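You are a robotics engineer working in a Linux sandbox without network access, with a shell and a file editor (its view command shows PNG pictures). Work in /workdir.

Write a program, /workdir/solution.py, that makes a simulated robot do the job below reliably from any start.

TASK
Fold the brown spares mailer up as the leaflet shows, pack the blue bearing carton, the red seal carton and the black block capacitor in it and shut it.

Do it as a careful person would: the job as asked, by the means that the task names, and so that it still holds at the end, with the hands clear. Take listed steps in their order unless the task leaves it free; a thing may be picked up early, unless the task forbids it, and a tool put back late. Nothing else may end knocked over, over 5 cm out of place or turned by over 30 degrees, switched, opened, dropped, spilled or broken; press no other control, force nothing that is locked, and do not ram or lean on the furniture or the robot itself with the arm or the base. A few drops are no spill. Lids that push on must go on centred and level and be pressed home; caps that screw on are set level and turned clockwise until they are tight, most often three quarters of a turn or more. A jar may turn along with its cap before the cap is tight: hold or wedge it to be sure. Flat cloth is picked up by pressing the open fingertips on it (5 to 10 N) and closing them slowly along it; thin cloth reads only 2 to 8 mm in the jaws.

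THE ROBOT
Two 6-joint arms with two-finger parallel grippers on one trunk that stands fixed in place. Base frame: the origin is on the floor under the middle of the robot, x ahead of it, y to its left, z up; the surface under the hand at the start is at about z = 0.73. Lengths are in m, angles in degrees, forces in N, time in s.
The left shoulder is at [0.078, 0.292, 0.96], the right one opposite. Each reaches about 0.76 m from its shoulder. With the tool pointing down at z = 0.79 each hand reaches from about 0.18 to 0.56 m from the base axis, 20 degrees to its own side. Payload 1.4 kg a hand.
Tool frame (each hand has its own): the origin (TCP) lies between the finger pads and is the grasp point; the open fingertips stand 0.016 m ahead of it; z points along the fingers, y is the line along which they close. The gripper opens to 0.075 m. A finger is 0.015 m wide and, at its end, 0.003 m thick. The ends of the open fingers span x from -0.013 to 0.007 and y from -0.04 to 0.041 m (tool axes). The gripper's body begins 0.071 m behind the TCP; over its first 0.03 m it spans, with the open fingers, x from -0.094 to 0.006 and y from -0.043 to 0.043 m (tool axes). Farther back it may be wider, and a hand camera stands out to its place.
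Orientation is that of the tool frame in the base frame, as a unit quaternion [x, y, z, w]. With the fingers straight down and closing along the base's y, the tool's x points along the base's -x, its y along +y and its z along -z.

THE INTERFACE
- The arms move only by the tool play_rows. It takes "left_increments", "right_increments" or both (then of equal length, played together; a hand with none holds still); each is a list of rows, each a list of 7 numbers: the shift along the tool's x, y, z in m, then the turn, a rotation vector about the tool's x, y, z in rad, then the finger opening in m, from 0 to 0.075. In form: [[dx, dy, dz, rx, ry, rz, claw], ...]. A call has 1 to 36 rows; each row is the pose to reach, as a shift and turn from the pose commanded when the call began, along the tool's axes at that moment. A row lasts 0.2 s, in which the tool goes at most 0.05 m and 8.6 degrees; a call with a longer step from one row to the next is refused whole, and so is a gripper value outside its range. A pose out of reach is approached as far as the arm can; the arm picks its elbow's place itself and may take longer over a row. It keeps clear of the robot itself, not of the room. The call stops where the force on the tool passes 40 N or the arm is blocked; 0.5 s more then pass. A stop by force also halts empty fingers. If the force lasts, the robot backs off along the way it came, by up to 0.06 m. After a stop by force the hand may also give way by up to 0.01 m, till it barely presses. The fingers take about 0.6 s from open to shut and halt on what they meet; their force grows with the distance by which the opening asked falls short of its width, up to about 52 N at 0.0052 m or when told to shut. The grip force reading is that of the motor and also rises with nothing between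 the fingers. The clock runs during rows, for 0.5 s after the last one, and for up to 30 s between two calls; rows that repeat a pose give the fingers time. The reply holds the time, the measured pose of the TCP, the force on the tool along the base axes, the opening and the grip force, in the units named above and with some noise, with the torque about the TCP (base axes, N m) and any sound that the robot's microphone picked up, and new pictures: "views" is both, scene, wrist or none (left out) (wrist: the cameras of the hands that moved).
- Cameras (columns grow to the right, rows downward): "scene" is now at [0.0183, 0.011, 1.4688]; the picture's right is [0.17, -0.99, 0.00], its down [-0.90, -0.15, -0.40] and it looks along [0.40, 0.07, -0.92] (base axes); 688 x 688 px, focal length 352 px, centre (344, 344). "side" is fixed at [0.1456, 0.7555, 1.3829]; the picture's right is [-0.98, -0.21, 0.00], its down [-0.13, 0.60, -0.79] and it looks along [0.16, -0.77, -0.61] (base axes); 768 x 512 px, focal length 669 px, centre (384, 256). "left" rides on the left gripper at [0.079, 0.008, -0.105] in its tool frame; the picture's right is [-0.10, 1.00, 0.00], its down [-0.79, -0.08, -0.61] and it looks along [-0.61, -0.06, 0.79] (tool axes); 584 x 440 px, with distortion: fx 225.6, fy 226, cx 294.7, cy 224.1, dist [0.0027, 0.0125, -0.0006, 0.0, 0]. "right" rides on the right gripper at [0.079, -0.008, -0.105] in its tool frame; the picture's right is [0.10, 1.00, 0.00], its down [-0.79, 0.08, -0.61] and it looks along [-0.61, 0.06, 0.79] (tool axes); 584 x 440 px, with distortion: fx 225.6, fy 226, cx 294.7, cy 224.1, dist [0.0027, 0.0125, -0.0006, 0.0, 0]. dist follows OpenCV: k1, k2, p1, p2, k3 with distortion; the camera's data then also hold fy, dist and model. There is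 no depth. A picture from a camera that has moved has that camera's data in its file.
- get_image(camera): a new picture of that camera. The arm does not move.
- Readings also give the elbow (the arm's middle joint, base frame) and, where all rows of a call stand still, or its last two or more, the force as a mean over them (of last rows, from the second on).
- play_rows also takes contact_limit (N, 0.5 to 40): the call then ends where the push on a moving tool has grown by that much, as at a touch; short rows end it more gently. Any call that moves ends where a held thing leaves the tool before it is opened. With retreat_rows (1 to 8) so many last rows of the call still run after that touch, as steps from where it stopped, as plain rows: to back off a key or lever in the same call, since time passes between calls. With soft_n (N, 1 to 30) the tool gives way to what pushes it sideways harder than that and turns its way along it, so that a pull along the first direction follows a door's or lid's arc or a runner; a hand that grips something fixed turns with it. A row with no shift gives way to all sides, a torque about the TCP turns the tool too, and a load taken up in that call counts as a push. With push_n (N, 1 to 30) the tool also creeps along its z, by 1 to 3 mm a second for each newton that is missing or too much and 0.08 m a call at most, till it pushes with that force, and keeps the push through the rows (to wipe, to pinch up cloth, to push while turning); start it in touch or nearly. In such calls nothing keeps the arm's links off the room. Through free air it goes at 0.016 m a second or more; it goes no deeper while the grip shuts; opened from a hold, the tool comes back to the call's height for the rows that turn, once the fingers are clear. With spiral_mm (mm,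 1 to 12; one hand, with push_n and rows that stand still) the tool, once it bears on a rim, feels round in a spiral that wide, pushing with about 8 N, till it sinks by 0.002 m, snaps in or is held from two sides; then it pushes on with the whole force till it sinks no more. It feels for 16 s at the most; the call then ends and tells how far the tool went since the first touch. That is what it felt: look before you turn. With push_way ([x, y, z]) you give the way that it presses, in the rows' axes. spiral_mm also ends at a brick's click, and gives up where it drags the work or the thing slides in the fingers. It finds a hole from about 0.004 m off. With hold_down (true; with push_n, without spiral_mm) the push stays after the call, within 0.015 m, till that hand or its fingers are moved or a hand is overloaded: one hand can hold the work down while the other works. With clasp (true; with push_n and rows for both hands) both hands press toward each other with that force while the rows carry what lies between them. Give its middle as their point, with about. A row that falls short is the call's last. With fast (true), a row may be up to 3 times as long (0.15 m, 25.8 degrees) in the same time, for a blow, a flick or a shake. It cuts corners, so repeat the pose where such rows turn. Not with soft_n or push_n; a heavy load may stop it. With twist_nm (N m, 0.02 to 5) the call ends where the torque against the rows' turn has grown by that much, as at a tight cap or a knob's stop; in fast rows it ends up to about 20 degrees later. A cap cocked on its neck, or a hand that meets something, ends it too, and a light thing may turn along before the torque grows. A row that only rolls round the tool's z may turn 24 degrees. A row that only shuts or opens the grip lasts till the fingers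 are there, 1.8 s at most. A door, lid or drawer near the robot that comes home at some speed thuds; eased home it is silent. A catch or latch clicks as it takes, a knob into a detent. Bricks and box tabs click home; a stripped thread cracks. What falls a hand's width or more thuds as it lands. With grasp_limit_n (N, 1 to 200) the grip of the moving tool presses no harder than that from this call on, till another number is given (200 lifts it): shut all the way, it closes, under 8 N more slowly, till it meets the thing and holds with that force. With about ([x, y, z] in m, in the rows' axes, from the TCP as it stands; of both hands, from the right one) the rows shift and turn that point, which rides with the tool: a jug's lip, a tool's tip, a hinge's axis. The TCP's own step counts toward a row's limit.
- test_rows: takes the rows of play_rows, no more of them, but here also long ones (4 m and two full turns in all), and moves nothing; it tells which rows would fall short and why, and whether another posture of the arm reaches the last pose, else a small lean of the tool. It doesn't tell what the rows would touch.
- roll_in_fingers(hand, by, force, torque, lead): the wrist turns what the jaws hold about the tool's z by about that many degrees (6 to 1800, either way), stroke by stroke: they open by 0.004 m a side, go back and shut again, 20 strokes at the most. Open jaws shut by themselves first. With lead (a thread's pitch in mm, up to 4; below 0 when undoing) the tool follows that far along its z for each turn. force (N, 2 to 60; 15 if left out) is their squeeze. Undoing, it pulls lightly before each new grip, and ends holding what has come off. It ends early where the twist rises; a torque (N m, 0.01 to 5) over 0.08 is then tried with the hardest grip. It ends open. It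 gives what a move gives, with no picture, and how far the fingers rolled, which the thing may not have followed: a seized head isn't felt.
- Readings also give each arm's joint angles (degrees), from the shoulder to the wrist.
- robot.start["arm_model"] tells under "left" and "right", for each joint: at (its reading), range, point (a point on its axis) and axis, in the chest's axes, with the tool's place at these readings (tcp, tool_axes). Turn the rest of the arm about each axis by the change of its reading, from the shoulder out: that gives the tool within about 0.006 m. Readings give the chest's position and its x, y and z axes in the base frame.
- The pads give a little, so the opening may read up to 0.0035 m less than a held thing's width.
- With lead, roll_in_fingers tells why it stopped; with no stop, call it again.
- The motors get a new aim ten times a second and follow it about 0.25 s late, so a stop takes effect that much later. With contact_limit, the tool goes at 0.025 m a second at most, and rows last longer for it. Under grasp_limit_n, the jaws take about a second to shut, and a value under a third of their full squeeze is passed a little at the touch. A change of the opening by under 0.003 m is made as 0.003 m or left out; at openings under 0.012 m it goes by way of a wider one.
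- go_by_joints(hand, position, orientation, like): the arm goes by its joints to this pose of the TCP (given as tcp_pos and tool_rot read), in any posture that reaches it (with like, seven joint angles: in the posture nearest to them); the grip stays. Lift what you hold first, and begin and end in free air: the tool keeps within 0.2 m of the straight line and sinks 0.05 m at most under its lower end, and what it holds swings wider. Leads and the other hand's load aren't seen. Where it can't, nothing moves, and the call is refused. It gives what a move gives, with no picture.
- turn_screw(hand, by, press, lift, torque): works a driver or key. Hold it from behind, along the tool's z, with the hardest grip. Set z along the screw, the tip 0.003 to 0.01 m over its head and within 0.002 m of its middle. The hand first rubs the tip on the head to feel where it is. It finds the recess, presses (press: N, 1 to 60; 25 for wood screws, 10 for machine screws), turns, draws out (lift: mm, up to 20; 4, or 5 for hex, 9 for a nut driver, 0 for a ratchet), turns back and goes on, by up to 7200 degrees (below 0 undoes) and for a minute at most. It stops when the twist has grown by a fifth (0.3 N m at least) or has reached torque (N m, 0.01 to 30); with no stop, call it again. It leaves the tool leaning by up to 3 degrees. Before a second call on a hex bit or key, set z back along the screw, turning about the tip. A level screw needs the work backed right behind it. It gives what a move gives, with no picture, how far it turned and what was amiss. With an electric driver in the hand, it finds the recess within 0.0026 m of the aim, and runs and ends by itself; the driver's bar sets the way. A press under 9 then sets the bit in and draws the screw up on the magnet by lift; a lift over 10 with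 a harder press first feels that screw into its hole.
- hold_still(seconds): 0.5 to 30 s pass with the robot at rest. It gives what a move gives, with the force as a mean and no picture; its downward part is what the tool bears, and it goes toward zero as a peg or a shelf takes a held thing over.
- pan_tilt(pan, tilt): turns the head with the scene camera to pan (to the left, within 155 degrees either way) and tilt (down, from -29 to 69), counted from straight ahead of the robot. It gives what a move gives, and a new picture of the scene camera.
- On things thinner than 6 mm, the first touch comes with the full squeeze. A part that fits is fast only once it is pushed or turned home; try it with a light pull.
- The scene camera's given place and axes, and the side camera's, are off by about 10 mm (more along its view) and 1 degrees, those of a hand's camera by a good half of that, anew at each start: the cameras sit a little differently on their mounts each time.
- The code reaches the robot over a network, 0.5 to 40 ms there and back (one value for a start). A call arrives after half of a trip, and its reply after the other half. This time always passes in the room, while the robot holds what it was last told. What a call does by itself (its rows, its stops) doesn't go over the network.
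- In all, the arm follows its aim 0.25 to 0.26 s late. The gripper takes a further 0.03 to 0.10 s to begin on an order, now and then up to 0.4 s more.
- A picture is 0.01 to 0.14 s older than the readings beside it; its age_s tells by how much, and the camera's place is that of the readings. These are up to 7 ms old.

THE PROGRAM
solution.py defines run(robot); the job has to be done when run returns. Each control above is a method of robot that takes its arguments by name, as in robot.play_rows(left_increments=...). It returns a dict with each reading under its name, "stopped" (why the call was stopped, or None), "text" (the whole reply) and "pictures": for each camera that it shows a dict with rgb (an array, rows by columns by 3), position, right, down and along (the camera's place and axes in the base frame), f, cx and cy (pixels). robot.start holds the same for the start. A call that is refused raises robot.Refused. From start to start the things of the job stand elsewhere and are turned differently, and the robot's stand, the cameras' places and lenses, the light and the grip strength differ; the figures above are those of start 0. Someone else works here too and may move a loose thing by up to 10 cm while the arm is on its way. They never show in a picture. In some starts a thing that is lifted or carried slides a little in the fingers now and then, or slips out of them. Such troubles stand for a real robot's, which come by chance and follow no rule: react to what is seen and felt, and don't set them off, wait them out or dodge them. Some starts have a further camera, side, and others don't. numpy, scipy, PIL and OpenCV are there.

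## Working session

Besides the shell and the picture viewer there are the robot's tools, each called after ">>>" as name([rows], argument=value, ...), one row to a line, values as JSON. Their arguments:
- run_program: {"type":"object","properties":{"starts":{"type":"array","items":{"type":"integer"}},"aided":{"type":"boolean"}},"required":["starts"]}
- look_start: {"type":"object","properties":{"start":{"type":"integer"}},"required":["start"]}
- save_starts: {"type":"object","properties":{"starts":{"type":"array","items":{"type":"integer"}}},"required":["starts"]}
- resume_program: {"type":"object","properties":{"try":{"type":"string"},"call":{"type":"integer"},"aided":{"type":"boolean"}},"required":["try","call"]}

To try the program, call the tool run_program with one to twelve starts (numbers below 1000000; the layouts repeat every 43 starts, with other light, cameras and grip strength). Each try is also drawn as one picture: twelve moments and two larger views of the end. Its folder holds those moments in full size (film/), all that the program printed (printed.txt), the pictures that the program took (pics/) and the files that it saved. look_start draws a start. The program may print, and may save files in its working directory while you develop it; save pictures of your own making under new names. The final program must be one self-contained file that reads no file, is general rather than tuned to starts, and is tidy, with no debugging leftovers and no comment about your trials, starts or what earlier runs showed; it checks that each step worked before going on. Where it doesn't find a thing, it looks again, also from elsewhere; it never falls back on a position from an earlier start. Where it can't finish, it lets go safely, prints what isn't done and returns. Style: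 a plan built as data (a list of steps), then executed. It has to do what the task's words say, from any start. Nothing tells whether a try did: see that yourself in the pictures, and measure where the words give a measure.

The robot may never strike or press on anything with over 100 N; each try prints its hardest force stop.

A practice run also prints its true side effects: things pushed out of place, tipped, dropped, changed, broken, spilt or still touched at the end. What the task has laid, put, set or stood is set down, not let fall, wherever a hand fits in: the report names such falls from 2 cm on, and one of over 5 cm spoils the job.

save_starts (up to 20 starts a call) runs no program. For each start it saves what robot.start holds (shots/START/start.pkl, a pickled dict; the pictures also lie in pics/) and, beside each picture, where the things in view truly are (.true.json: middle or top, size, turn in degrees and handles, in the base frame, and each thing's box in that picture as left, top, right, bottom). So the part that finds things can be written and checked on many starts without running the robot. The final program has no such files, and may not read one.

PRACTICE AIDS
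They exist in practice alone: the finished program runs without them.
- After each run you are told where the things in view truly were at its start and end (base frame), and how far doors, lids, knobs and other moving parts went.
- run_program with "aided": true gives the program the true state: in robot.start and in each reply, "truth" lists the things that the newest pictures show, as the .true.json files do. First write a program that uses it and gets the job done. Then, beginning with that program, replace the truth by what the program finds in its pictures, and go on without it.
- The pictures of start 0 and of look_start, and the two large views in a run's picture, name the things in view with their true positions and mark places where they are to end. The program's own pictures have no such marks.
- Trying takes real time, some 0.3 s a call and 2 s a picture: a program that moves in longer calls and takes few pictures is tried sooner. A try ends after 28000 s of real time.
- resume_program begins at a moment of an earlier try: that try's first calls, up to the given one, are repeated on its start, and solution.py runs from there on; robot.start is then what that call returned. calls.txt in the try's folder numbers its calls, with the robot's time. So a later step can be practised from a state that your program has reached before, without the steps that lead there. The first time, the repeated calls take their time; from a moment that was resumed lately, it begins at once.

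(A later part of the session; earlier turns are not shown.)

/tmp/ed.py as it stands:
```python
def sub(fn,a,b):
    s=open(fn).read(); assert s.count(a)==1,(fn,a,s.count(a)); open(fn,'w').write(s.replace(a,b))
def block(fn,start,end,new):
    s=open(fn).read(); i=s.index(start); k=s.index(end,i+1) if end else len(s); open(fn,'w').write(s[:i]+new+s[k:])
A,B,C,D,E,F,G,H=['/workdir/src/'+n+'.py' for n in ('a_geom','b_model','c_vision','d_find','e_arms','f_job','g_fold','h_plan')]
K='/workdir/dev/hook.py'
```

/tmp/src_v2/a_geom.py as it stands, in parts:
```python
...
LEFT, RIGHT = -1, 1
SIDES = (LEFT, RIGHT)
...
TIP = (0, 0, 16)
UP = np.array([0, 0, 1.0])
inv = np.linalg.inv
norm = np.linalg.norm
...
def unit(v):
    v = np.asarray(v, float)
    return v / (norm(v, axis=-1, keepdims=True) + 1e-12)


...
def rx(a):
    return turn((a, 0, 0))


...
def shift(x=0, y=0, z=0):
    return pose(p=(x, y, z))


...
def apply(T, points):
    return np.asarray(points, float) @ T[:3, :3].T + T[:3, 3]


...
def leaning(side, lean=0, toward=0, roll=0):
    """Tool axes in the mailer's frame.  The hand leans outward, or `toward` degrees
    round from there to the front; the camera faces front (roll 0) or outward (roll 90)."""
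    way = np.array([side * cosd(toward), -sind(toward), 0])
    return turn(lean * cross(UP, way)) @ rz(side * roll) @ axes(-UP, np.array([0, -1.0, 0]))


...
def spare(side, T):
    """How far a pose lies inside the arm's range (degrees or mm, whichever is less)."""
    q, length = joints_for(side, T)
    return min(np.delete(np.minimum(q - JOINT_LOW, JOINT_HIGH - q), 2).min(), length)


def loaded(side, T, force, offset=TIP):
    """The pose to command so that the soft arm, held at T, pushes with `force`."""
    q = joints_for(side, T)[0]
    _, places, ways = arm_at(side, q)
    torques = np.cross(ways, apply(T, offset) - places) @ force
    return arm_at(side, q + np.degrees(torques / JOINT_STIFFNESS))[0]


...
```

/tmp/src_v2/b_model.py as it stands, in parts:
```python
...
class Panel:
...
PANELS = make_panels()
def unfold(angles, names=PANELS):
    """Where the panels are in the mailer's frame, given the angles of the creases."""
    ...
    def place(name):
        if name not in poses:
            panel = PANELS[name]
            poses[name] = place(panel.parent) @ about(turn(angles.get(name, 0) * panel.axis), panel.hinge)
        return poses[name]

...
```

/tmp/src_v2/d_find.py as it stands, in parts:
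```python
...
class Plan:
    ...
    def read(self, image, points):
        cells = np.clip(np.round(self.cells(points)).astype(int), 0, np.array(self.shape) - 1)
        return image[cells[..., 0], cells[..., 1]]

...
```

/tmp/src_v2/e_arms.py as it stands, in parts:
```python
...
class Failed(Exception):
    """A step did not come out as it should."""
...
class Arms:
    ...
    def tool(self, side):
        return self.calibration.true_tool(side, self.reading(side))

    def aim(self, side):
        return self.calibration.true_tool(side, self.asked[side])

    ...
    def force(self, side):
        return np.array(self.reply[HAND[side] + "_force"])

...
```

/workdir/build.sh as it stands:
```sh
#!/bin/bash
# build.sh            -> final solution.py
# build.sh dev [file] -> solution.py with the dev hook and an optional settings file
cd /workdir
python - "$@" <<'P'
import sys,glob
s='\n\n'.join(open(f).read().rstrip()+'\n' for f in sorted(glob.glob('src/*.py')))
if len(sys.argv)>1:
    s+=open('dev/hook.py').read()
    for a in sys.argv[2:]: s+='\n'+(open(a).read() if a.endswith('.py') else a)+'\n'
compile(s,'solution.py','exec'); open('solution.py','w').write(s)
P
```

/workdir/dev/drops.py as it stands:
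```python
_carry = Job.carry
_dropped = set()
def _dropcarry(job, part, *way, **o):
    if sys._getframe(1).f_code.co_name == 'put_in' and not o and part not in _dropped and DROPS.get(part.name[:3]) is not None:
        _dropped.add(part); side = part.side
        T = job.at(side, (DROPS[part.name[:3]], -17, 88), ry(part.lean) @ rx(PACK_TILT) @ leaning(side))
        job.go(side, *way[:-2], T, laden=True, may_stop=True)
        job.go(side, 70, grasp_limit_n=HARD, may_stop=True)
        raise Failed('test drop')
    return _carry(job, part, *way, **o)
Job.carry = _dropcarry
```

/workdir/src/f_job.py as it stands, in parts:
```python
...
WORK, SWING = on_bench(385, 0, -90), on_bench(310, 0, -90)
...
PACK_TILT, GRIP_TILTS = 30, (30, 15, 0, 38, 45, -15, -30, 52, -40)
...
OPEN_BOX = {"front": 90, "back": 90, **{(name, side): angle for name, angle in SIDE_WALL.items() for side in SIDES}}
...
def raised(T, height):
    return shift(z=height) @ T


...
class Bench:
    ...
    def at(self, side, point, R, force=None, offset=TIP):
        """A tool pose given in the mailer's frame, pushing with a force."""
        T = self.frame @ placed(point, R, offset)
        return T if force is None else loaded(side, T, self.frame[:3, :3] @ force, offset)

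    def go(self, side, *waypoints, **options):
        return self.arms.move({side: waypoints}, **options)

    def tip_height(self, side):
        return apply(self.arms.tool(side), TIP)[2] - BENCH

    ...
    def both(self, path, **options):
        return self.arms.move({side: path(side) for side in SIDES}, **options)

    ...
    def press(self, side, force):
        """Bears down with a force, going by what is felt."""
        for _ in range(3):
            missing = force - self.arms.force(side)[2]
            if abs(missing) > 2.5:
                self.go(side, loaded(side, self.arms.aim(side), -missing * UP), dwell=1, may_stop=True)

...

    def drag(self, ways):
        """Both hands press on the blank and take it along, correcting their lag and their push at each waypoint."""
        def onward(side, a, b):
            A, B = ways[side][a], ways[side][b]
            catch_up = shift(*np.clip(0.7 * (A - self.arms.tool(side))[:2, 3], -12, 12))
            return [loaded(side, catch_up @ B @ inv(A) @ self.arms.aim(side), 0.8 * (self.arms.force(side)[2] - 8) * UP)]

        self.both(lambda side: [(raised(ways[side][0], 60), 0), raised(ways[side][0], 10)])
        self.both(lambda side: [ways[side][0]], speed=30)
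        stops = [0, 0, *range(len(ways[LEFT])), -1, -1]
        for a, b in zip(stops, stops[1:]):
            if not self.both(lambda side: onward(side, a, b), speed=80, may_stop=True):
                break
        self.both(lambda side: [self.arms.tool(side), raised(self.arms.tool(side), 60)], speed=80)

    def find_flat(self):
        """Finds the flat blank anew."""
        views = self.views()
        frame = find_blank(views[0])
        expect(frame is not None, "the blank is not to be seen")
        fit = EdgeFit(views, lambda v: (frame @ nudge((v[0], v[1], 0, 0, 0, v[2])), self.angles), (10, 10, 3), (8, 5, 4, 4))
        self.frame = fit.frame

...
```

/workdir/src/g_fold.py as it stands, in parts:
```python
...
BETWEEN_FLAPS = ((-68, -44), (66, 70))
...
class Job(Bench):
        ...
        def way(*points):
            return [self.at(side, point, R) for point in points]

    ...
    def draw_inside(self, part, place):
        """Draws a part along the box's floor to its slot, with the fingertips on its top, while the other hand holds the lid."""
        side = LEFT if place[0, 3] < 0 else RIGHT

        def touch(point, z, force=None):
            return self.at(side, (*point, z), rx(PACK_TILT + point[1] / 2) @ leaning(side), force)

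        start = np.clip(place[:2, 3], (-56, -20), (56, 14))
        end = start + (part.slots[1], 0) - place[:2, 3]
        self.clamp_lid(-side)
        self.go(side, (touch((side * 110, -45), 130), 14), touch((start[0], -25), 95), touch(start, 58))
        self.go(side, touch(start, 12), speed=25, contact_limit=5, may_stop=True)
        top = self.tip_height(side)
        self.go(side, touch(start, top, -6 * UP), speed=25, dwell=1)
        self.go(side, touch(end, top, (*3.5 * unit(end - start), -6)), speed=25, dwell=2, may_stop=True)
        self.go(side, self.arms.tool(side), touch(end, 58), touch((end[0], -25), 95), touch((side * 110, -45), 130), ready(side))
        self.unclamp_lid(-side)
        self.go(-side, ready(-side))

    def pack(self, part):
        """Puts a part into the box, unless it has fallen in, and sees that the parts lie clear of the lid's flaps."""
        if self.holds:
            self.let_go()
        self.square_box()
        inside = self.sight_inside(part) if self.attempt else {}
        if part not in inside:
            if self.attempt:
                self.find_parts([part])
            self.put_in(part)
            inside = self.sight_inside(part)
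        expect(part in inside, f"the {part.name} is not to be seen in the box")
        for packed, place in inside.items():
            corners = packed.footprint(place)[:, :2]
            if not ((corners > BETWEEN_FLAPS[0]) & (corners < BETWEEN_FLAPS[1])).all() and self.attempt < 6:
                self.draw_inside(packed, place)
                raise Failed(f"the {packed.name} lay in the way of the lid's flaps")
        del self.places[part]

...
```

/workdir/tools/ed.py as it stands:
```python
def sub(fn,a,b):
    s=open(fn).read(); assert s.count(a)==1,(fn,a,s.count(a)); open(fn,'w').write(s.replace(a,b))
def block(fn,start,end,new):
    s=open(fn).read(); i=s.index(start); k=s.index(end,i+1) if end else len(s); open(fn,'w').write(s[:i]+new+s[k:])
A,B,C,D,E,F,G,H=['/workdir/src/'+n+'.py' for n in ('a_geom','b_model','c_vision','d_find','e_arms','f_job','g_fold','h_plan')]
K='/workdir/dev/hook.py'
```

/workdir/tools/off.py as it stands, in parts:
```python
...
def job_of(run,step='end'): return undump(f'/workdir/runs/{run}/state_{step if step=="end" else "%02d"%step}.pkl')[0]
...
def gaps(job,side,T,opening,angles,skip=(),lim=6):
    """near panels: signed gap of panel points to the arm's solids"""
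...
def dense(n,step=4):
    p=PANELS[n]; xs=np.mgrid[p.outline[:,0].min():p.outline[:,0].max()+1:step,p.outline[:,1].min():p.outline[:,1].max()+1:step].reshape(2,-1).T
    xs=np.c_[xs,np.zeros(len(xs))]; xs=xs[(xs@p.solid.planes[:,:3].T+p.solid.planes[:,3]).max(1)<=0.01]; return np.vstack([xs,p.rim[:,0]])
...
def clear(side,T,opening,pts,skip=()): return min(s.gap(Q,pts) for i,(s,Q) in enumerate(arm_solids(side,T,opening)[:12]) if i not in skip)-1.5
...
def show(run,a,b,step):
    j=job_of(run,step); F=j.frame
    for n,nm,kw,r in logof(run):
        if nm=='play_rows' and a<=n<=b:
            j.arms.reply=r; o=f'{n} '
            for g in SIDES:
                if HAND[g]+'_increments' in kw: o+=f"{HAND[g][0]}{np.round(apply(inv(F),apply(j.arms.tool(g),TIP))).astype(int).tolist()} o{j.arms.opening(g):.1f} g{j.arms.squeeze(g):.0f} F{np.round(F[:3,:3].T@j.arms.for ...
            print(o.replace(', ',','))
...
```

```bash
cd /workdir; cp -r src /tmp/src_v3; python - <<'P'
exec(open('/workdir/tools/ed.py').read())
sub(G,'''        end = start + (part.slots[1], 0) - place[:2, 3]
''','''        end = start + (part.slots[1], 0) - place[:2, 3]
''')
sub(G,'''        self.go(side, touch(start, top, -6 * UP), speed=25, dwell=1)
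        self.go(side, touch(end, top, (*3.5 * unit(end - start), -6)), speed=25, dwell=2, may_stop=True)
''','''        self.go(side, touch(start, top, -6 * UP), speed=25, dwell=1)
        for _ in range(9):
            miss = (apply(touch(end, top), TIP) - apply(self.arms.tool(side), TIP))[:2]
            if norm(miss) > 2.5 and norm(self.arms.force(side)[:2]) < 12:
                self.go(side, shift(*miss * min(1, 9 / norm(miss))) @ self.arms.aim(side), speed=25, dwell=1, may_stop=True)
                self.press(side, 6)
''')
sub(G,'''        """Puts a part into the box, unless it has fallen in, and sees that the parts lie clear of the lid's flaps."""''',
'''        """Puts a part into the box, unless it has fallen in, and sees that the parts lie clear of the lid's flaps and
        leave room for the next."""''')
sub(G,'''            if not ((corners > BETWEEN_FLAPS[0]) & (corners < BETWEEN_FLAPS[1])).all() and self.attempt < 6:
                self.draw_inside(packed, place)
                raise Failed(f"the {packed.name} lay in the way of the lid's flaps")
''','''            clear = ((corners > BETWEEN_FLAPS[0]) & (corners < BETWEEN_FLAPS[1])).all() and place[0, 3] < packed.slots[1] + 9
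            if not clear and self.attempt < 6:
                self.draw_inside(packed, place)
                raise Failed(f"the {packed.name} lay in the way")
''')
P
./build.sh dev dev/drops.py "DROPS={'blu':-57,'red':56}" "SHOW_INSIDE=True" "VERBOSE=lambda i: i>27"
```

```text
(no output)
```

>>> resume_program(try="131_start279", call=315, aided=true)

```text
start 279: the program ran to its end; ended at 1428 s after 878 calls; force stops 0; side effects: pk bearing was dropped, not set down; pk seal was dropped, not set down; blue bearing carton was let fall 6 cm into its place; red seal carton was let fall 8 cm into its place; picture: runs/143_start279/film.png
truly, at the start (base frame, m): brown spares mailer middle [0.249, -0.035, 0.731], turned -95.0 degrees; blue bearing carton middle [0.517, 0.211, 0.738], turned 1.0 degrees; brown spares mailer inside top [0.253, -0.035, 0.733], turned -95.0 degrees; red seal carton middle [0.387, 0.171, 0.74], turned 29.0 degrees; black block capacitor middle [0.236, -0.428, 0.739], turned 103.0 degrees; brown spares mailer left inner wall middle [0.265, 0.158, 0.731], turned to -0.0 degrees (shut 90.0, open 0.0); large former block middle [0.27, 0.44, 0.736], turned -8.0 degrees; brown spares mailer left wall top middle [0.263, 0.124, 0.731], turned to -0.0 degrees (shut 90.0, open 0.0); brown spares mailer left front ear middle [0.177, 0.084, 0.731], turned to -0.0 degrees (shut 90.0, open 0.0); brown spares mailer left outer wall middle [0.26, 0.09, 0.731], turned to -0.0 degrees (shut 90.0, open 0.0); brown spares mailer right back ear middle [0.321, -0.154, 0.731], turned to 0.0 degrees (shut 90.0, open 0.0); brown spares mailer right outer wall middle [0.239, -0.16, 0.731], turned to -0.0 degrees (shut 90.0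, open 0.0); small former block middle [0.28, 0.54, 0.736], turned 8.0 degrees; brown spares mailer right wall top middle [0.236, -0.194, 0.731], turned to -0.0 degrees (shut 90.0, open 0.0); steel clamp collar middle [0.395, 0.455, 0.735], turned -90.0 degrees; brown spares mailer right inner wall middle [0.233, -0.228, 0.731], turned to -0.0 degrees (shut 90.0, open 0.0)
truly, at the end (base frame, m): brown spares mailer middle [0.385, 0.013, 0.731], turned -87.0 degrees; blue bearing carton middle [0.356, 0.06, 0.741], turned 2.0 degrees; brown spares mailer inside top [0.389, 0.013, 0.733], turned -87.0 degrees; red seal carton middle [0.366, -0.046, 0.743], turned 5.0 degrees; black block capacitor middle [0.404, -0.028, 0.753], turned -175.0 degrees; brown spares mailer left lid wing middle [0.432, 0.12, 0.844], turned to -6.1 degrees (shut 90.0, open 0.0); brown spares mailer left wall top middle [0.38, 0.103, 0.795], turned to 80.1 degrees (shut 90.0, open 0.0); brown spares mailer right lid wing middle [0.441, -0.09, 0.844], turned to -1.4 degrees (shut 90.0, open 0.0); brown spares mailer right wall top middle [0.389, -0.077, 0.795], turned to 81.2 degrees (shut 90.0, open 0.0); large former block middle [0.27, 0.44, 0.736], turned -8.0 degrees; brown spares mailer left outer wall middle [0.38, 0.106, 0.763], turned to 89.6 degrees (shut 90.0, open 0.0); brown spares mailer left inner wall middle [0.38, 0.099, 0.765], turned to 99.1 degrees (shut 90.0, open 0.0); brown spares mailer right outer wall middle [0.39, -0.081, 0.763], turned to 89.6 degrees (shut 90.0, open 0.0); brown spares mailer right inner wall middle [0.389, -0.074, 0.765], turned to 98.1 degrees (shut 90.0, open 0.0); steel clamp collar middle [0.395, 0.455, 0.735], turned -90.0 degrees; brown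 spares mailer tuck flap middle [0.444, 0.016, 0.92], turned to -22.1 degrees (shut 90.0, open 0.0)
truly, parts that move: brown spares mailer left inner wall turns from 90 (shut) to 0 (open) degrees: -0 at the start, -0 to 99.2 on the way, 99.1 at the end; brown spares mailer left wall top turns from 90 (shut) to 0 (open) degrees: -0 at the start, -0 to 80.1 on the way, 80.1 at the end; brown spares mailer left front ear turns from 90 (shut) to 0 (open) degrees: -0 at the start, -0 to 89.5 on the way, 89.5 at the end; brown spares mailer left outer wall turns from 90 (shut) to 0 (open) degrees: -0 at the start, -0 to 89.6 on the way, 89.6 at the end; brown spares mailer right back ear turns from 90 (shut) to 0 (open) degrees: 0 at the start, 0 to 89.5 on the way, 89.5 at the end; brown spares mailer right outer wall turns from 90 (shut) to 0 (open) degrees: -0 at the start, -0 to 89.6 on the way, 89.6 at the end; brown spares mailer right wall top turns from 90 (shut) to 0 (open) degrees: -0 at the start, -0 to 81.2 on the way, 81.2 at the end; brown spares mailer right inner wall turns from 90 (shut) to 0 (open) degrees: -0 at the start, -0 to 98.3 on the way, 98.1 at the end
-27,2/-49,-23,-1 red 54,-17,-3/56,-14,1
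   [706] REACH right row 1 (row 1: the arm can't take that pose from this posture; short by 0.0 m and 3.0 degrees)
20 [662-712] FAIL 395,6,-91/394,14,-90 tL87/80 :: pack the red seal carton: the blue bearing carton lay in the way
   blu -46,-28,-1/-49,-25,-1 red 55,-20,4/56,-17,1
   [773] REACH right row 1 (row 1: the arm can't take that pose from this posture; short by 0.0 m and 3.0 degrees)
20 [717-779] FAIL 394,4,-91/391,14,-90 tL86/80 :: pack the red seal carton: the blue bearing carton lay in the way
   blu -48,-29,2/-49,-26,-1 red 54,-19,7/57,-18,1
   [829] REACH right row 1 (row 1: the arm can't take that pose from this posture; short by 0.0 m and 3.0 degrees)
20 [784-835] FAIL 392,5,-91/393,14,-90 tL87/80 :: pack the red seal carton: the blue bearing carton lay in the way
   blu -47,-30,-1/-49,-26,-1 red 55,-24,4/57,-20,-0
   [897] REACH right row 1 (row 1: the arm can't take that pose from this posture; short by 0.0 m and 3.0 degrees)
20 [840-903] FAIL 392,4,-90/391,14,-90 :: pack the red seal carton: the blue bearing carton lay in the way
   blu -46,-31,2/-48,-28,-0 red 54,-25,-3/58,-22,1
  
21 [914-938] FAIL 399,3,-92/392,14,-89 lid4 tL87/80 :: pack the black block capacitor: the black block capacitor is not to be seen in the box
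  
21 [942-963] FAIL 399,3,-92/392,14,-89 lid2/1 tL87/80 tR87/81 :: pack the black block capacitor: the black block capacitor is not to be seen
  
21 [967-988] FAIL 399,3,-92/392,14,-89 lid1/1 tL86/80 wR-7/-1 :: pack the black block capacitor: the black block capacitor is not to be seen
  
21 [992-1013] FAIL 400,3,-92/392,14,-89 lid1/1 tL87/80 wR-7/-1 tR86/81 :: pack the black block capacitor: the black block capacitor is not to be seen
  
21 [1017-1060] FAIL 392,2,-89/385,13,-87 lid2/2 tL87/80 :: pack the black block capacitor: the hand missed the black block capacitor
  
21 [1065-1097] FAIL 392,2,-89/385,13,-87 lid1/2 tL86/80 wR-7/-1 :: pack the black block capacitor: the hand missed the black block capacitor
  
21 [1102-1123] FAIL 392,2,-89/385,13,-87 lid2/2 tL86/80 wR-7/-1 :: pack the black block capacitor: the black block capacitor is not to be seen
  
21 [1127-1160] FAIL 393,2,-89/385,13,-87 lid3/2 tL87/80 wR-7/-1 :: pack the black block capacitor: the hand missed the black block capacitor
  
21 [1165-1186] FAIL 392,2,-89/385,13,-87 lid2/2 tL86/80 wR-7/-1 :: pack the black block capacitor: the black block capacitor is not to be seen
UNDONE ['pack the black block capacitor']
```

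```bash
cd /workdir; head -20 runs/143_start279/printed.txt | cut -c1-170; python - <<'P'
exec(open('/workdir/tools/off.py').read())
show('143_start279',349,380,20)
P
```

```text
resume 142_start279/state_19.pkl 19
19 [315-328] FAIL 383,1,-91/376,12,-88 lid-5/-1 :: pack the blue bearing carton: test drop
   blu -57,-20,1/-57,-16,-0
19 [333-368] FAIL 387,3,-91/391,15,-89 tuck2/-6 tL86/80 :: pack the blue bearing carton: the blue bearing carton lay in the way
   blu -48,-24,1/-50,-22,3
   [402] REACH right row 1 (row 1: the arm can't take that pose from this posture; short by 0.0 m and 3.0 degrees)
19 [373-408] FAIL 390,6,-92/394,15,-90 tL86/80 tR89/81 :: pack the blue bearing carton: the blue bearing carton lay in the way
   blu -47,-28,-1/-47,-27,3
19 [413-470] FAIL 391,4,-91/387,15,-90 tuck-6/-12 tL87/80 :: pack the blue bearing carton: the blue bearing carton lay in the way
   blu -46,-28,2/-47,-27,3
19 [475-524] FAIL 393,6,-90/388,15,-89 tuck-9/-15 tL87/80 tR88/81 :: pack the blue bearing carton: the blue bearing carton lay in the way
   blu -48,-24,-4/-48,-22,-2
19 [529-577] FAIL 394,5,-91/388,14,-89 tL87/80 tR86/81 :: pack the blue bearing carton: the blue bearing carton lay in the way
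   blu -46,-26,1/-48,-22,-2
20 [588-602] FAIL 396,2,-92/388,14,-89 lid1/3 tL87/80 tR87/81 :: pack the red seal carton: test drop
   blu -46,-26,1/-48,-22,-2 red 53,-16,6/56,-14,1
   [651] REACH right row 1 (row 1: the arm can't take that pose from this posture; short by 0.0 m and 3.0 degrees)
20 [607-657] FAIL 393,4,-91/391,14,-90 tL87/80 tR87/81 :: pack the red seal carton: the blue bearing carton lay in the way
   blu -48,-27,2/-49,-23,-1 red 54,-17,-3/56,-14,1
   [706] REACH right row 1 (row 1: the arm can't take that pose from this posture; short by 0.0 m and 3.0 degrees)
349 l[-56,-29,60] o14.3 g0 F[2,2,0] 
350 l[-54,-27,22] o14.3 g0 F[0,0,0] 
353 l[-55,-28,22] o14.3 g0 F[1,1,4] 
354 l[-54,-27,21] o14.3 g0 F[-1,-2,6] 
355 l[-54,-25,21] o14.0 g0 F[0,-1,11] 
356 l[-54,-25,22] o14.0 g0 F[-2,-1,7] 
357 l[-51,-21,22] o14.0 g0 F[-4,-6,4] 
358 l[-48,-18,22] o14.0 g0 F[-5,-7,3] 
359 l[-48,-18,21] o13.6 g0 F[-4,-8,8] 
360 l[-46,-16,21] o13.6 g0 F[-5,-6,6] 
361 l[-44,-13,21] o13.6 g0 F[-7,-11,6] 
362 l[-262,-132,199] o14.3 g0 F[0,1,0] 
363 r[67,42,87] o30.1 g0 F[0,-1,1] 
364 r[158,43,119] o30.1 g0 F[-1,-2,0] 
365 r[275,-119,200] o30.1 g0 F[1,-2,0] 
369 l[-262,-132,200] o14.3 g0 F[0,0,0] 
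370 l[-262,-132,200] o52.2 g0 F[-1,0,0] 
371 l[-262,-132,200] o52.2 g0 F[0,0,0] 
372 r[275,-119,200] o30.1 g0 F[0,-1,0] 
373 r[275,-119,200] o30.1 g0 F[0,0,-1] 
377 l[15,-29,111] o74.9 g0 F[-1,-1,-1] 
379 l[-263,-132,199] o74.9 g0 F[0,1,0] 
```

```bash
cd /workdir; python - <<'P'
exec(open('/workdir/tools/ed.py').read())
block(F,'    def drag(self, ways):','    def find_flat','''    def onward(self, side, A, B, push):
        """The aim that takes a dragging hand on from one pose to the next, correcting its lag and its push."""
        catch_up = shift(*np.clip(0.7 * (A - self.arms.tool(side))[:2, 3], -12, 12))
        return loaded(side, catch_up @ B @ inv(A) @ self.arms.aim(side), 0.8 * (self.arms.force(side)[2] - push) * UP)

    def drag(self, ways):
        """Both hands press on the blank and take it along."""
        self.both(lambda side: [(raised(ways[side][0], 60), 0), raised(ways[side][0], 10)])
        self.both(lambda side: [ways[side][0]], speed=30)
        stops = [0, 0, *range(len(ways[LEFT])), -1, -1]
        for a, b in zip(stops, stops[1:]):
            if not self.both(lambda side: [self.onward(side, ways[side][a], ways[side][b], 8)], speed=80, may_stop=True):
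                break
        self.both(lambda side: [self.arms.tool(side), raised(self.arms.tool(side), 60)], speed=80)

''')
block(G,'''        top = self.tip_height(side)
        self.go(side, touch(start, top, -6''','''        self.go(side, self.arms.tool(side), touch(end, 58)''','''        way = [touch(point, self.tip_height(side)) for point in np.linspace(start, end, 2 + int(norm(end - start) / 7))]
        for A, B in zip(way[:1] + way, way + way[-1:]):
            if norm(self.arms.force(side)[:2]) < 10:
                self.go(side, self.onward(side, A, B, 6), speed=25, dwell=1, may_stop=True)
''')
sub(G,'''        def touch(point, z, force=None):
            return self.at(side, (*point, z), rx(PACK_TILT + point[1] / 2) @ leaning(side), force)''','''        def touch(point, z):
            return self.at(side, (*point, z), rx(PACK_TILT + point[1] / 3) @ leaning(side))''')
P
sed -n '/def draw_inside/,/def pack/p' src/g_fold.py
python - <<'P'
exec(open('/workdir/tools/off.py').read())
j=job_of('143_start279',20); j.frame=WORK
A={**dict.fromkeys(PANELS,0.),**OPEN_BOX}
for side in SIDES:
  for x in (56,40,5):
    for y in (-20,-10,0,14):
        o=[]
        for t in (30+y/2,30+y/3,30):
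            T=j.at(side,(side*x,y,21),rx(t)@leaning(side)); o.append((round(t),gaps(j,side,T,14,A,lim=14)))
        print(side,x,y,o)
P
```

```text
    def draw_inside(self, part, place):
        """Draws a part along the box's floor to its slot, with the fingertips on its top, while the other hand holds the lid."""
        side = LEFT if place[0, 3] < 0 else RIGHT

        def touch(point, z):
            return self.at(side, (*point, z), rx(PACK_TILT + point[1] / 3) @ leaning(side))

        start = np.clip(place[:2, 3], (-56, -20), (56, 14))
        end = start + (part.slots[1], 0) - place[:2, 3]
        self.clamp_lid(-side)
        self.go(side, (touch((side * 110, -45), 130), 14), touch((start[0], -25), 95), touch(start, 58))
        self.go(side, touch(start, 12), speed=25, contact_limit=5, may_stop=True)
        way = [touch(point, self.tip_height(side)) for point in np.linspace(start, end, 2 + int(norm(end - start) / 7))]
        for A, B in zip(way[:1] + way, way + way[-1:]):
            if norm(self.arms.force(side)[:2]) < 10:
                self.go(side, self.onward(side, A, B, 6), speed=25, dwell=1, may_stop=True)
        self.go(side, self.arms.tool(side), touch(end, 58), touch((end[0], -25), 95), touch((side * 110, -45), 130), ready(side))
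        self.unclamp_lid(-side)
        self.go(-side, ready(-side))

    def pack(self, part):
-1 56 -20 [(20, {'base': (12, 0), 'front': (6, 1), 'lid': (5, 2), 'tuck': (2, 10), 'feL': (9, 5), 'wL': (4, 5), 'oL': (10, 5), 'tL': (4, 4), 'iL': (5, 4)}), (23, {'base': (12, 0), 'front': (3, 1), 'lid': (9, 5), 'tuck': (10, 10), 'feL': (9, 5), 'wL': (10, 5), 'oL': (10, 5), 'tL': (4, 4), 'iL': (5, 4)}), (30, {'base': (11, 0), 'front': (-3, 1), 'feL': (8, 5), 'oL': (10, 4), 'tL': (4, 5), 'iL': (4, 4)})]
-1 56 -10 [(25, {'base': (11, 0), 'front': (11, 1), 'lid': (4, 2), 'tuck': (7, 10), 'feL': (8, 5), 'wL': (4, 5), 'oL': (9, 4), 'tL': (3, 5), 'iL': (4, 4)}), (27, {'base': (11, 0), 'front': (9, 1), 'lid': (7, 2), 'tuck': (11, 10), 'feL': (7, 4), 'wL': (7, 5), 'oL': (9, 4), 'tL': (3, 5), 'iL': (3, 4)}), (30, {'base': (11, 0), 'front': (6, 1), 'lid': (12, 5), 'feL': (6, 5), 'wL': (12, 5), 'oL': (8, 4), 'tL': (2, 5), 'iL': (3, 5)})]
-1 56 0 [(30, {'base': (11, 0), 'lid': (3, 2), 'tuck': (12, 10), 'feL': (6, 4), 'wL': (3, 5), 'oL': (8, 4), 'tL': (2, 4), 'iL': (2, 4)}), (30, {'base': (11, 0), 'lid': (3, 2), 'tuck': (12, 10), 'feL': (6, 4), 'wL': (3, 5), 'oL': (8, 4), 'tL': (2, 4), 'iL': (2, 4)}), (30, {'base': (11, 0), 'lid': (3, 2), 'tuck': (12, 10), 'feL': (6, 4), 'wL': (3, 5), 'oL': (8, 4), 'tL': (2, 4), 'iL': (2, 4)})]
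-1 56 14 [(37, {'base': (11, 0), 'lid': (4, 5), 'feL': (5, 4), 'wL': (4, 5), 'oL': (6, 4), 'tL': (1, 5), 'iL': (1, 5)}), (35, {'base': (11, 0), 'lid': (-1, 2), 'tuck': (14, 6), 'feL': (6, 4), 'wL': (0, 5), 'oL': (7, 4), 'tL': (1, 5), 'iL': (2, 4)}), (30, {'base': (11, 0), 'lid': (-9, 2), 'tuck': (2, 10), 'feL': (7, 4), 'wL': (-7, 5), 'oL': (8, 4), 'tL': (2, 5), 'iL': (2, 4)})]
-1 40 -20 [(20, {'base': (12, 0), 'front': (6, 1), 'lid': (5, 2), 'tuck': (3, 10), 'wL': (7, 6)}), (23, {'base': (12, 0), 'front': (3, 1), 'lid': (10, 2), 'tuck': (11, 10), 'wL': (12, 6)}), (30, {'base': (11, 0), 'front': (-3, 1)})]
-1 40 -10 [(25, {'base': (11, 0), 'front': (11, 1), 'lid': (4, 2), 'tuck': (8, 10), 'wL': (6, 6)}), (27, {'base': (11, 0), 'front': (9, 1), 'lid': (7, 2), 'tuck': (12, 10), 'wL': (9, 6)}), (30, {'base': (11, 0), 'front': (6, 1), 'lid': (12, 5), 'wL': (13, 5)})]
-1 40 0 [(30, {'base': (11, 0), 'lid': (3, 2), 'tuck': (13, 10), 'wL': (7, 6)}), (30, {'base': (11, 0), 'lid': (3, 2), 'tuck': (13, 10), 'wL': (7, 6)}), (30, {'base': (11, 0), 'lid': (3, 2), 'tuck': (13, 10), 'wL': (7, 6)})]
-1 40 14 [(37, {'base': (11, 0), 'lid': (4, 2), 'wL': (8, 6), 'oL': (13, 6), 'tL': (12, 6), 'iL': (12, 4)}), (35, {'base': (11, 0), 'lid': (-1, 2), 'tuck': (14, 6), 'wL': (4, 6), 'tL': (13, 4), 'iL': (14, 4)}), (30, {'base': (11, 0), 'lid': (-9, 2), 'tuck': (2, 10), 'wL': (-3, 6)})]
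-1 5 -20 [(20, {'base': (12, 0), 'front': (6, 1), 'lid': (5, 2), 'tuck': (4, 10)}), (23, {'base': (12, 0), 'front': (3, 1), 'lid': (10, 2), 'tuck': (13, 10)}), (30, {'base': (11, 0), 'front': (-3, 1)})]
-1 5 -10 [(25, {'base': (11, 0), 'front': (11, 1), 'lid': (4, 2), 'tuck': (10, 10)}), (27, {'base': (11, 0), 'front': (9, 1), 'lid': (7, 2), 'tuck': (14, 10)}), (30, {'base': (11, 0), 'front': (6, 1), 'lid': (12, 5)})]
-1 5 0 [(30, {'base': (11, 0), 'lid': (3, 2)}), (30, {'base': (11, 0), 'lid': (3, 2)}), (30, {'base': (11, 0), 'lid': (3, 2)})]
-1 5 14 [(37, {'base': (11, 0), 'lid': (4, 2)}), (35, {'base': (11, 3), 'lid': (-1, 2), 'tuck': (14, 6)}), (30, {'base': (11, 0), 'lid': (-9, 5), 'tuck': (5, 10)})]
1 56 -20 [(20, {'base': (12, 0), 'front': (6, 1), 'lid': (5, 2), 'tuck': (2, 10), 'feR': (8, 2), 'wR': (4, 2), 'oR': (10, 2), 'tR': (5, 1), 'iR': (4, 1)}), (23, {'base': (12, 0), 'front': (3, 1), 'lid': (9, 2), 'tuck': (10, 10), 'feR': (8, 2), 'wR': (10, 2), 'oR': (10, 2), 'tR': (4, 1), 'iR': (4, 1)}), (30, {'base': (11, 0), 'front': (-3, 1), 'feR': (8, 2), 'oR': (10, 1), 'tR': (4, 1), 'iR': (4, 2)})]
1 56 -10 [(25, {'base': (11, 0), 'front': (11, 1), 'lid': (4, 2), 'tuck': (7, 10), 'feR': (8, 2), 'wR': (4, 2), 'oR': (9, 1), 'tR': (4, 1), 'iR': (3, 2)}), (27, {'base': (11, 0), 'front': (9, 1), 'lid': (7, 2), 'tuck': (11, 10), 'feR': (7, 1), 'wR': (7, 2), 'oR': (9, 1), 'tR': (3, 1), 'iR': (3, 1)}), (30, {'base': (11, 0), 'front': (6, 1), 'lid': (12, 2), 'feR': (6, 2), 'wR': (12, 2), 'oR': (8, 1), 'tR': (2, 2), 'iR': (2, 2)})]
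1 56 0 [(30, {'base': (11, 0), 'lid': (3, 2), 'tuck': (12, 10), 'feR': (6, 1), 'wR': (3, 2), 'oR': (8, 1), 'tR': (3, 1), 'iR': (2, 1)}), (30, {'base': (11, 0), 'lid': (3, 2), 'tuck': (12, 10), 'feR': (6, 1), 'wR': (3, 2), 'oR': (8, 1), 'tR': (3, 1), 'iR': (2, 1)}), (30, {'base': (11, 0), 'lid': (3, 2), 'tuck': (12, 10), 'feR': (6, 1), 'wR': (3, 2), 'oR': (8, 1), 'tR': (3, 1), 'iR': (2, 1)})]
1 56 14 [(37, {'base': (11, 0), 'lid': (4, 2), 'feR': (5, 1), 'wR': (4, 2), 'oR': (6, 1), 'tR': (1, 2), 'iR': (0, 2)}), (35, {'base': (11, 0), 'lid': (-1, 2), 'tuck': (14, 10), 'feR': (6, 2), 'wR': (0, 2), 'oR': (7, 1), 'tR': (2, 1), 'iR': (1, 1)}), (30, {'base': (11, 3), 'lid': (-9, 2), 'tuck': (2, 10), 'feR': (7, 1), 'wR': (-7, 2), 'oR': (8, 1), 'tR': (3, 1), 'iR': (2, 1)})]
1 40 -20 [(20, {'base': (12, 0), 'front': (6, 1), 'lid': (5, 2), 'tuck': (3, 10), 'wR': (7, 6)}), (23, {'base': (12, 0), 'front': (3, 1), 'lid': (10, 2), 'tuck': (11, 10), 'wR': (11, 2)}), (30, {'base': (11, 0), 'front': (-3, 1)})]
1 40 -10 [(25, {'base': (11, 0), 'front': (11, 1), 'lid': (4, 2), 'tuck': (8, 10), 'wR': (6, 6)}), (27, {'base': (11, 0), 'front': (9, 1), 'lid': (7, 2), 'tuck': (12, 10), 'wR': (9, 2)}), (30, {'base': (11, 0), 'front': (6, 1), 'lid': (12, 2), 'wR': (12, 2)})]
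1 40 0 [(30, {'base': (11, 0), 'lid': (3, 2), 'tuck': (13, 10), 'wR': (7, 6)}), (30, {'base': (11, 0), 'lid': (3, 2), 'tuck': (13, 10), 'wR': (7, 6)}), (30, {'base': (11, 0), 'lid': (3, 2), 'tuck': (13, 10), 'wR': (7, 6)})]
1 40 14 [(37, {'base': (11, 0), 'lid': (4, 5), 'wR': (8, 6), 'oR': (13, 6), 'tR': (12, 6), 'iR': (12, 1)}), (35, {'base': (11, 0), 'lid': (-1, 2), 'tuck': (14, 6), 'wR': (4, 6), 'tR': (13, 1), 'iR': (13, 1)}), (30, {'base': (11, 0), 'lid': (-9, 2), 'tuck': (2, 10), 'wR': (-3, 6)})]
1 5 -20 [(20, {'base': (12, 0), 'front': (6, 1), 'lid': (5, 2), 'tuck': (5, 10)}), (23, {'base': (12, 0), 'front': (3, 1), 'lid': (10, 2), 'tuck': (13, 10)}), (30, {'base': (11, 0), 'front': (-3, 1)})]
1 5 -10 [(25, {'base': (11, 0), 'front': (11, 1), 'lid': (4, 2), 'tuck': (10, 10)}), (27, {'base': (11, 0), 'front': (9, 1), 'lid': (7, 2), 'tuck': (14, 10)}), (30, {'base': (11, 0), 'front': (6, 1), 'lid': (12, 2)})]
1 5 0 [(30, {'base': (11, 0), 'lid': (3, 2)}), (30, {'base': (11, 0), 'lid': (3, 2)}), (30, {'base': (11, 0), 'lid': (3, 2)})]
1 5 14 [(37, {'base': (11, 0), 'lid': (4, 2)}), (35, {'base': (11, 0), 'lid': (-1, 2), 'tuck': (14, 6)}), (30, {'base': (11, 0), 'lid': (-9, 2), 'tuck': (4, 10)})]
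```

```bash
cd /workdir; sed -n '/^def leaning/,/^$/p' src/*.py; timeout 550 python - <<'P'
exec(open('/workdir/tools/off.py').read())
j=job_of('143_start279',20); j.frame=WORK
A={**dict.fromkeys(PANELS,0.),**OPEN_BOX}
names=[n for n in PANELS if n!='base']
pts=np.vstack([apply(WORK@P,dense(n,4)) for n,P in unfold(A,names).items()])
side=LEFT
for yaw in (90,70,50):
  for lean in (-12,-6,0,6):
    for t0 in (8,14,20):
        o=[]
        for x,y in ((56,-20),(56,0),(56,14),(40,0),(5,-20),(5,14)):
            T=j.at(side,(side*x,y,21),rx(t0+y/3)@leaning(side,lean,0,yaw)); o.append(round(clear(side,T,14,pts)))
        if min(o)>1: print(yaw,lean,t0,o,round(spare(side,T)))
P
```

```text
def leaning(side, lean=0, toward=0, roll=0):
    """Tool axes in the mailer's frame.  The hand leans outward, or `toward` degrees
    round from there to the front; the camera faces front (roll 0) or outward (roll 90)."""
    way = np.array([side * cosd(toward), -sind(toward), 0])
    return turn(lean * cross(UP, way)) @ rz(side * roll) @ axes(-UP, np.array([0, -1.0, 0]))

90 0 14 [2, 6, 6, 6, 2, 10] 58
```

```bash
cd /workdir; python - <<'P'
exec(open('/workdir/tools/ed.py').read())
sub(G,'rx(PACK_TILT + point[1] / 3) @ leaning(side))','rx(np.interp(point[1], (-20, 14), (23, 38))) @ leaning(side))')
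P
./build.sh dev dev/drops.py "DROPS={'blu':-57,'red':56}" "SHOW_INSIDE=True" "VERBOSE=lambda i: i>27"
```

```text
(no output)
```

>>> resume_program(try="131_start279", call=315, aided=true)

```text
start 279: the program ran to its end; ended at 844 s after 354 calls; force stops 0; side effects: pk bearing was dropped, not set down; blue bearing carton was let fall 6 cm into its place; picture: runs/144_start279/film.png
truly, at the start (base frame, m): brown spares mailer middle [0.249, -0.035, 0.731], turned -95.0 degrees; blue bearing carton middle [0.517, 0.211, 0.738], turned 1.0 degrees; brown spares mailer inside top [0.253, -0.035, 0.733], turned -95.0 degrees; red seal carton middle [0.387, 0.171, 0.74], turned 29.0 degrees; black block capacitor middle [0.236, -0.428, 0.739], turned 103.0 degrees; brown spares mailer left inner wall middle [0.265, 0.158, 0.731], turned to -0.0 degrees (shut 90.0, open 0.0); large former block middle [0.27, 0.44, 0.736], turned -8.0 degrees; brown spares mailer left wall top middle [0.263, 0.124, 0.731], turned to -0.0 degrees (shut 90.0, open 0.0); brown spares mailer left front ear middle [0.177, 0.084, 0.731], turned to -0.0 degrees (shut 90.0, open 0.0); brown spares mailer left outer wall middle [0.26, 0.09, 0.731], turned to -0.0 degrees (shut 90.0, open 0.0); brown spares mailer right back ear middle [0.321, -0.154, 0.731], turned to 0.0 degrees (shut 90.0, open 0.0); brown spares mailer right outer wall middle [0.239, -0.16, 0.731], turned to -0.0 degrees (shut 90.0, open 0.0); small former block middle [0.28, 0.54, 0.736], turned 8.0 degrees; brown spares mailer right wall top middle [0.236, -0.194, 0.731], turned to -0.0 degrees (shut 90.0, open 0.0); steel clamp collar middle [0.395, 0.455, 0.735], turned -90.0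 degrees; brown spares mailer right inner wall middle [0.233, -0.228, 0.731], turned to -0.0 degrees (shut 90.0, open 0.0)
truly, at the end (base frame, m): brown spares mailer middle [0.375, 0.003, 0.731], turned -84.0 degrees; blue bearing carton middle [0.36, 0.047, 0.741], turned 11.0 degrees; brown spares mailer inside top [0.379, 0.003, 0.733], turned -84.0 degrees; red seal carton middle [0.377, -0.001, 0.743], turned -1.0 degrees; brown spares mailer right wall top middle [0.384, -0.087, 0.795], turned to 81.3 degrees (shut 90.0, open 0.0); brown spares mailer left wall top middle [0.366, 0.093, 0.795], turned to 80.1 degrees (shut 90.0, open 0.0); large former block middle [0.27, 0.44, 0.736], turned -8.0 degrees; brown spares mailer right outer wall middle [0.384, -0.09, 0.763], turned to 89.6 degrees (shut 90.0, open 0.0); brown spares mailer right inner wall middle [0.383, -0.083, 0.765], turned to 98.0 degrees (shut 90.0, open 0.0); brown spares mailer left outer wall middle [0.365, 0.096, 0.763], turned to 89.6 degrees (shut 90.0, open 0.0); brown spares mailer right lid wing middle [0.384, -0.073, 0.77], turned to 103.2 degrees (shut 90.0, open 0.0); brown spares mailer left inner wall middle [0.366, 0.089, 0.765], turned to 99.1 degrees (shut 90.0, open 0.0); brown spares mailer left lid wing middle [0.368, 0.081, 0.77], turned to 99.3 degrees (shut 90.0, open 0.0); steel clamp collar middle [0.395, 0.455, 0.735], turned -90.0 degrees; brown spares mailer front wall middle [0.323, -0.002, 0.763], turned to 89.2 degrees (shut 90.0, open 0.0); brown spares mailer lid middle [0.375, 0.003, 0.792], turned to 91.3 degrees (shut 90.0, open 0.0)
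truly, parts that move: brown spares mailer left inner wall turns from 90 (shut) to 0 (open) degrees: -0 at the start, -0 to 99.2 on the way, 99.1 at the end; brown spares mailer left wall top turns from 90 (shut) to 0 (open) degrees: -0 at the start, -0 to 80.1 on the way, 80.1 at the end; brown spares mailer left front ear turns from 90 (shut) to 0 (open) degrees: -0 at the start, -0 to 89.5 on the way, 89.5 at the end; brown spares mailer left outer wall turns from 90 (shut) to 0 (open) degrees: -0 at the start, -0 to 89.6 on the way, 89.6 at the end; brown spares mailer right back ear turns from 90 (shut) to 0 (open) degrees: 0 at the start, 0 to 89.4 on the way, 89.4 at the end; brown spares mailer right outer wall turns from 90 (shut) to 0 (open) degrees: -0 at the start, -0 to 89.6 on the way, 89.6 at the end; brown spares mailer right wall top turns from 90 (shut) to 0 (open) degrees: -0 at the start, -0 to 81.3 on the way, 81.3 at the end; brown spares mailer right inner wall turns from 90 (shut) to 0 (open) degrees: -0 at the start, -0 to 98.3 on the way, 98 at the end
resume 143_start279/state_19.pkl 19
19 [315-328] FAIL 383,1,-91/376,12,-88 lid-5/-1 :: pack the blue bearing carton: test drop
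   blu -57,-20,1/-57,-16,-0
19 [333-365] FAIL 386,3,-91/381,15,-89 tL87/80 :: pack the blue bearing carton: the blue bearing carton lay in the way
   blu -45,-6,1/-47,-3,4
20 [376-389] FAIL 389,3,-91/381,15,-89 lid3/1 tL86/80 :: pack the red seal carton: test drop
   blu -45,-6,1/-47,-3,4 red 55,-20,-4/59,-15,1
20 [394-430] FAIL 392,-3,-89/386,7,-87 tL86/80 tR87/81 :: pack the red seal carton: the red seal carton lay in the way
   blu -47,-6,4/-47,-4,4 red 23,1,-1/22,2,-2
   [460] REACH right row 1 (row 1: the arm can't take that pose from this posture; short by 0.0 m and 3.0 degrees)
20 [435-466] FAIL 397,3,-90/391,15,-89 tL86/80 :: pack the red seal carton: the blue bearing carton lay in the way
   blu -45,-8,1/-47,-5,4 red 23,-0,-4/23,1,-2
20 [471-502] FAIL 391,-4,-88/384,7,-86 tL87/80 :: pack the red seal carton: the red seal carton lay in the way
   blu -45,-8,3/-48,-6,4 red 15,1,-7/14,3,-3
   [532] REACH right row 1 (row 1: the arm can't take that pose from this posture; short by 0.0 m and 3.0 degrees)
20 [507-538] FAIL 395,4,-90/388,15,-89 :: pack the red seal carton: the blue bearing carton lay in the way
   blu -45,-10,6/-46,-8,5 red 15,-1,-4/15,2,-3
   [568] REACH right row 1 (row 1: the arm can't take that pose from this posture; short by 0.0 m and 3.0 degrees)
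20 [543-574] FAIL 395,6,-91/387,16,-89 tL87/80 :: pack the red seal carton: the blue bearing carton lay in the way
   blu -45,-10,6/-46,-9,5 red 15,-1,-4/15,1,-3
   bla 45,-0,-4/50,1,-2
28 [655] shut the lid: 382,-7,-86/375,3,-84 lid91/91 tL87/80 iR88/98
UNDONE []
```

```bash
cd /workdir; ./build.sh; grep -c "dev hook" solution.py; wc -l solution.py; python -m pyflakes solution.py 2>/dev/null | head; awk 'length>135' solution.py | wc -l; cp solution.py /tmp/final_v4.py; rm -rf /tmp/src_v4; cp -r src /tmp/src_v4; diff /tmp/final_v2.py solution.py
```

```text
0
2023 solution.py
0
1006a1007,1009
>     def tip_height(self, side):
>         return apply(self.arms.tool(side), TIP)[2] - BENCH
> 
1287,1292c1290,1293
<     def drag(self, ways):
<         """Both hands press on the blank and take it along, correcting their lag and their push at each waypoint."""
<         def onward(side, a, b):
<             A, B = ways[side][a], ways[side][b]
<             catch_up = shift(*np.clip(0.7 * (A - self.arms.tool(side))[:2, 3], -12, 12))
<             return [loaded(side, catch_up @ B @ inv(A) @ self.arms.aim(side), 0.8 * (self.arms.force(side)[2] - 8) * UP)]
---
>     def onward(self, side, A, B, push):
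>         """The aim that takes a dragging hand on from one pose to the next, correcting its lag and its push."""
>         catch_up = shift(*np.clip(0.7 * (A - self.arms.tool(side))[:2, 3], -12, 12))
>         return loaded(side, catch_up @ B @ inv(A) @ self.arms.aim(side), 0.8 * (self.arms.force(side)[2] - push) * UP)
1293a1295,1296
>     def drag(self, ways):
>         """Both hands press on the blank and take it along."""
1298c1301
<             if not self.both(lambda side: onward(side, a, b), speed=80, may_stop=True):
---
>             if not self.both(lambda side: [self.onward(side, ways[side][a], ways[side][b], 8)], speed=80, may_stop=True):
1322a1326
> BETWEEN_FLAPS = ((-68, -44), (66, 70))
1600c1604
<             high = apply(self.arms.tool(side), TIP)[2] - BENCH - 8.5
---
>             high = self.tip_height(side) - 8.5
1779,1780c1783,1785
<         if self.carry(part, *way((entry, 0, 45), (entry, 0, height + 5), (slot, 0, height + 5)), speed=25, contact_limit=9):
<             self.carry(part, *way((slot, 0, height - 1)), speed=20, contact_limit=4)
---
>         if not self.carry(part, *way((entry, 0, 45), (entry, 0, height + 5), (slot, 0, height + 5)), speed=25, contact_limit=9):
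>             self.carry(part, *way((slot, 0, self.tip_height(side) + 2)), speed=25, contact_limit=9)
>         self.carry(part, *way((slot, 0, height - 1)), speed=20, contact_limit=4)
1784,1786c1789,1792
<     def sight_inside(self, part):
<         """Where a hand's camera, looking straight down, sees a part in the box: a pose in the mailer's frame, or None."""
<         side = part.side
---
>     def sight_inside(self, last):
>         """Where a hand's camera, looking straight down into the box, sees the parts that this hand has packed up to
>         the last: poses in the mailer's frame."""
>         side, places = last.side, {}
1793,1795c1799,1804
<         score, place = part.find_near(view, self.frame, 75, 2, 0.8 * (part is BLACK))
<         place = inv(self.frame) @ place
<         return place if score > 0.08 and (np.abs(place[:2, 3]) < (78, 46)).all() else None
---
>         for part in PARTS[:PARTS.index(last) + 1]:
>             score, place = part.find_near(view, self.frame, 75, 2, 0.8 * (part is BLACK))
>             place = inv(self.frame) @ place
>             if part.side == side and score > 0.08 and (np.abs(place[:2, 3]) < (78, 46)).all():
>                 places[part] = place
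>         return places
1798,1799c1807,1808
<         """Draws a part along the box's floor to its slot, with the fingertips on its top."""
<         side = part.side
---
>         """Draws a part along the box's floor to its slot, with the fingertips on its top, while the other hand holds the lid."""
>         side = LEFT if place[0, 3] < 0 else RIGHT
1801,1802c1810,1811
<         def touch(point, z, force=None):
<             return self.at(side, (*point, z), rx(PACK_TILT + point[1] / 2) @ leaning(side), force)
---
>         def touch(point, z):
>             return self.at(side, (*point, z), rx(np.interp(point[1], (-20, 14), (23, 38))) @ leaning(side))
1805a1815
>         self.clamp_lid(-side)
1808,1810c1818,1821
<         top = apply(self.arms.tool(side), TIP)[2] - BENCH
<         self.go(side, touch(start, top, -4 * UP), speed=25, dwell=1)
<         self.go(side, touch(end, top, (*2.5 * unit(end - start), -4)), speed=25, dwell=2, may_stop=True)
---
>         way = [touch(point, self.tip_height(side)) for point in np.linspace(start, end, 2 + int(norm(end - start) / 7))]
>         for A, B in zip(way[:1] + way, way + way[-1:]):
>             if norm(self.arms.force(side)[:2]) < 10:
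>                 self.go(side, self.onward(side, A, B, 6), speed=25, dwell=1, may_stop=True)
1811a1823,1824
>         self.unclamp_lid(-side)
>         self.go(-side, ready(-side))
1814c1827,1830
<         """Puts a part into the box, unless it has fallen in, and sees that it lies clear of the lid's flaps."""
---
>         """Puts a part into the box, unless it has fallen in, and sees that the parts lie clear of the lid's flaps and
>         leave room for the next."""
>         if self.holds:
>             self.let_go()
1816,1817c1832,1833
<         place = self.sight_inside(part) if self.attempt else None
<         if place is None:
---
>         inside = self.sight_inside(part) if self.attempt else {}
>         if part not in inside:
1821,1826c1837,1844
<             place = self.sight_inside(part)
<         expect(place is not None, f"the {part.name} is not to be seen in the box")
<         corners = part.footprint(place)[:, :2]
<         if not ((corners > (-73, -44)) & (corners < (71, 70))).all() and self.attempt < 6:
<             self.draw_inside(part, place)
<             raise Failed(f"the {part.name} lay in the way of the lid's flaps")
---
>             inside = self.sight_inside(part)
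>         expect(part in inside, f"the {part.name} is not to be seen in the box")
>         for packed, place in inside.items():
>             corners = packed.footprint(place)[:, :2]
>             clear = ((corners > BETWEEN_FLAPS[0]) & (corners < BETWEEN_FLAPS[1])).all() and place[0, 3] < packed.slots[1] + 9
>             if not clear and self.attempt < 6:
>                 self.draw_inside(packed, place)
>                 raise Failed(f"the {packed.name} lay in the way")
```

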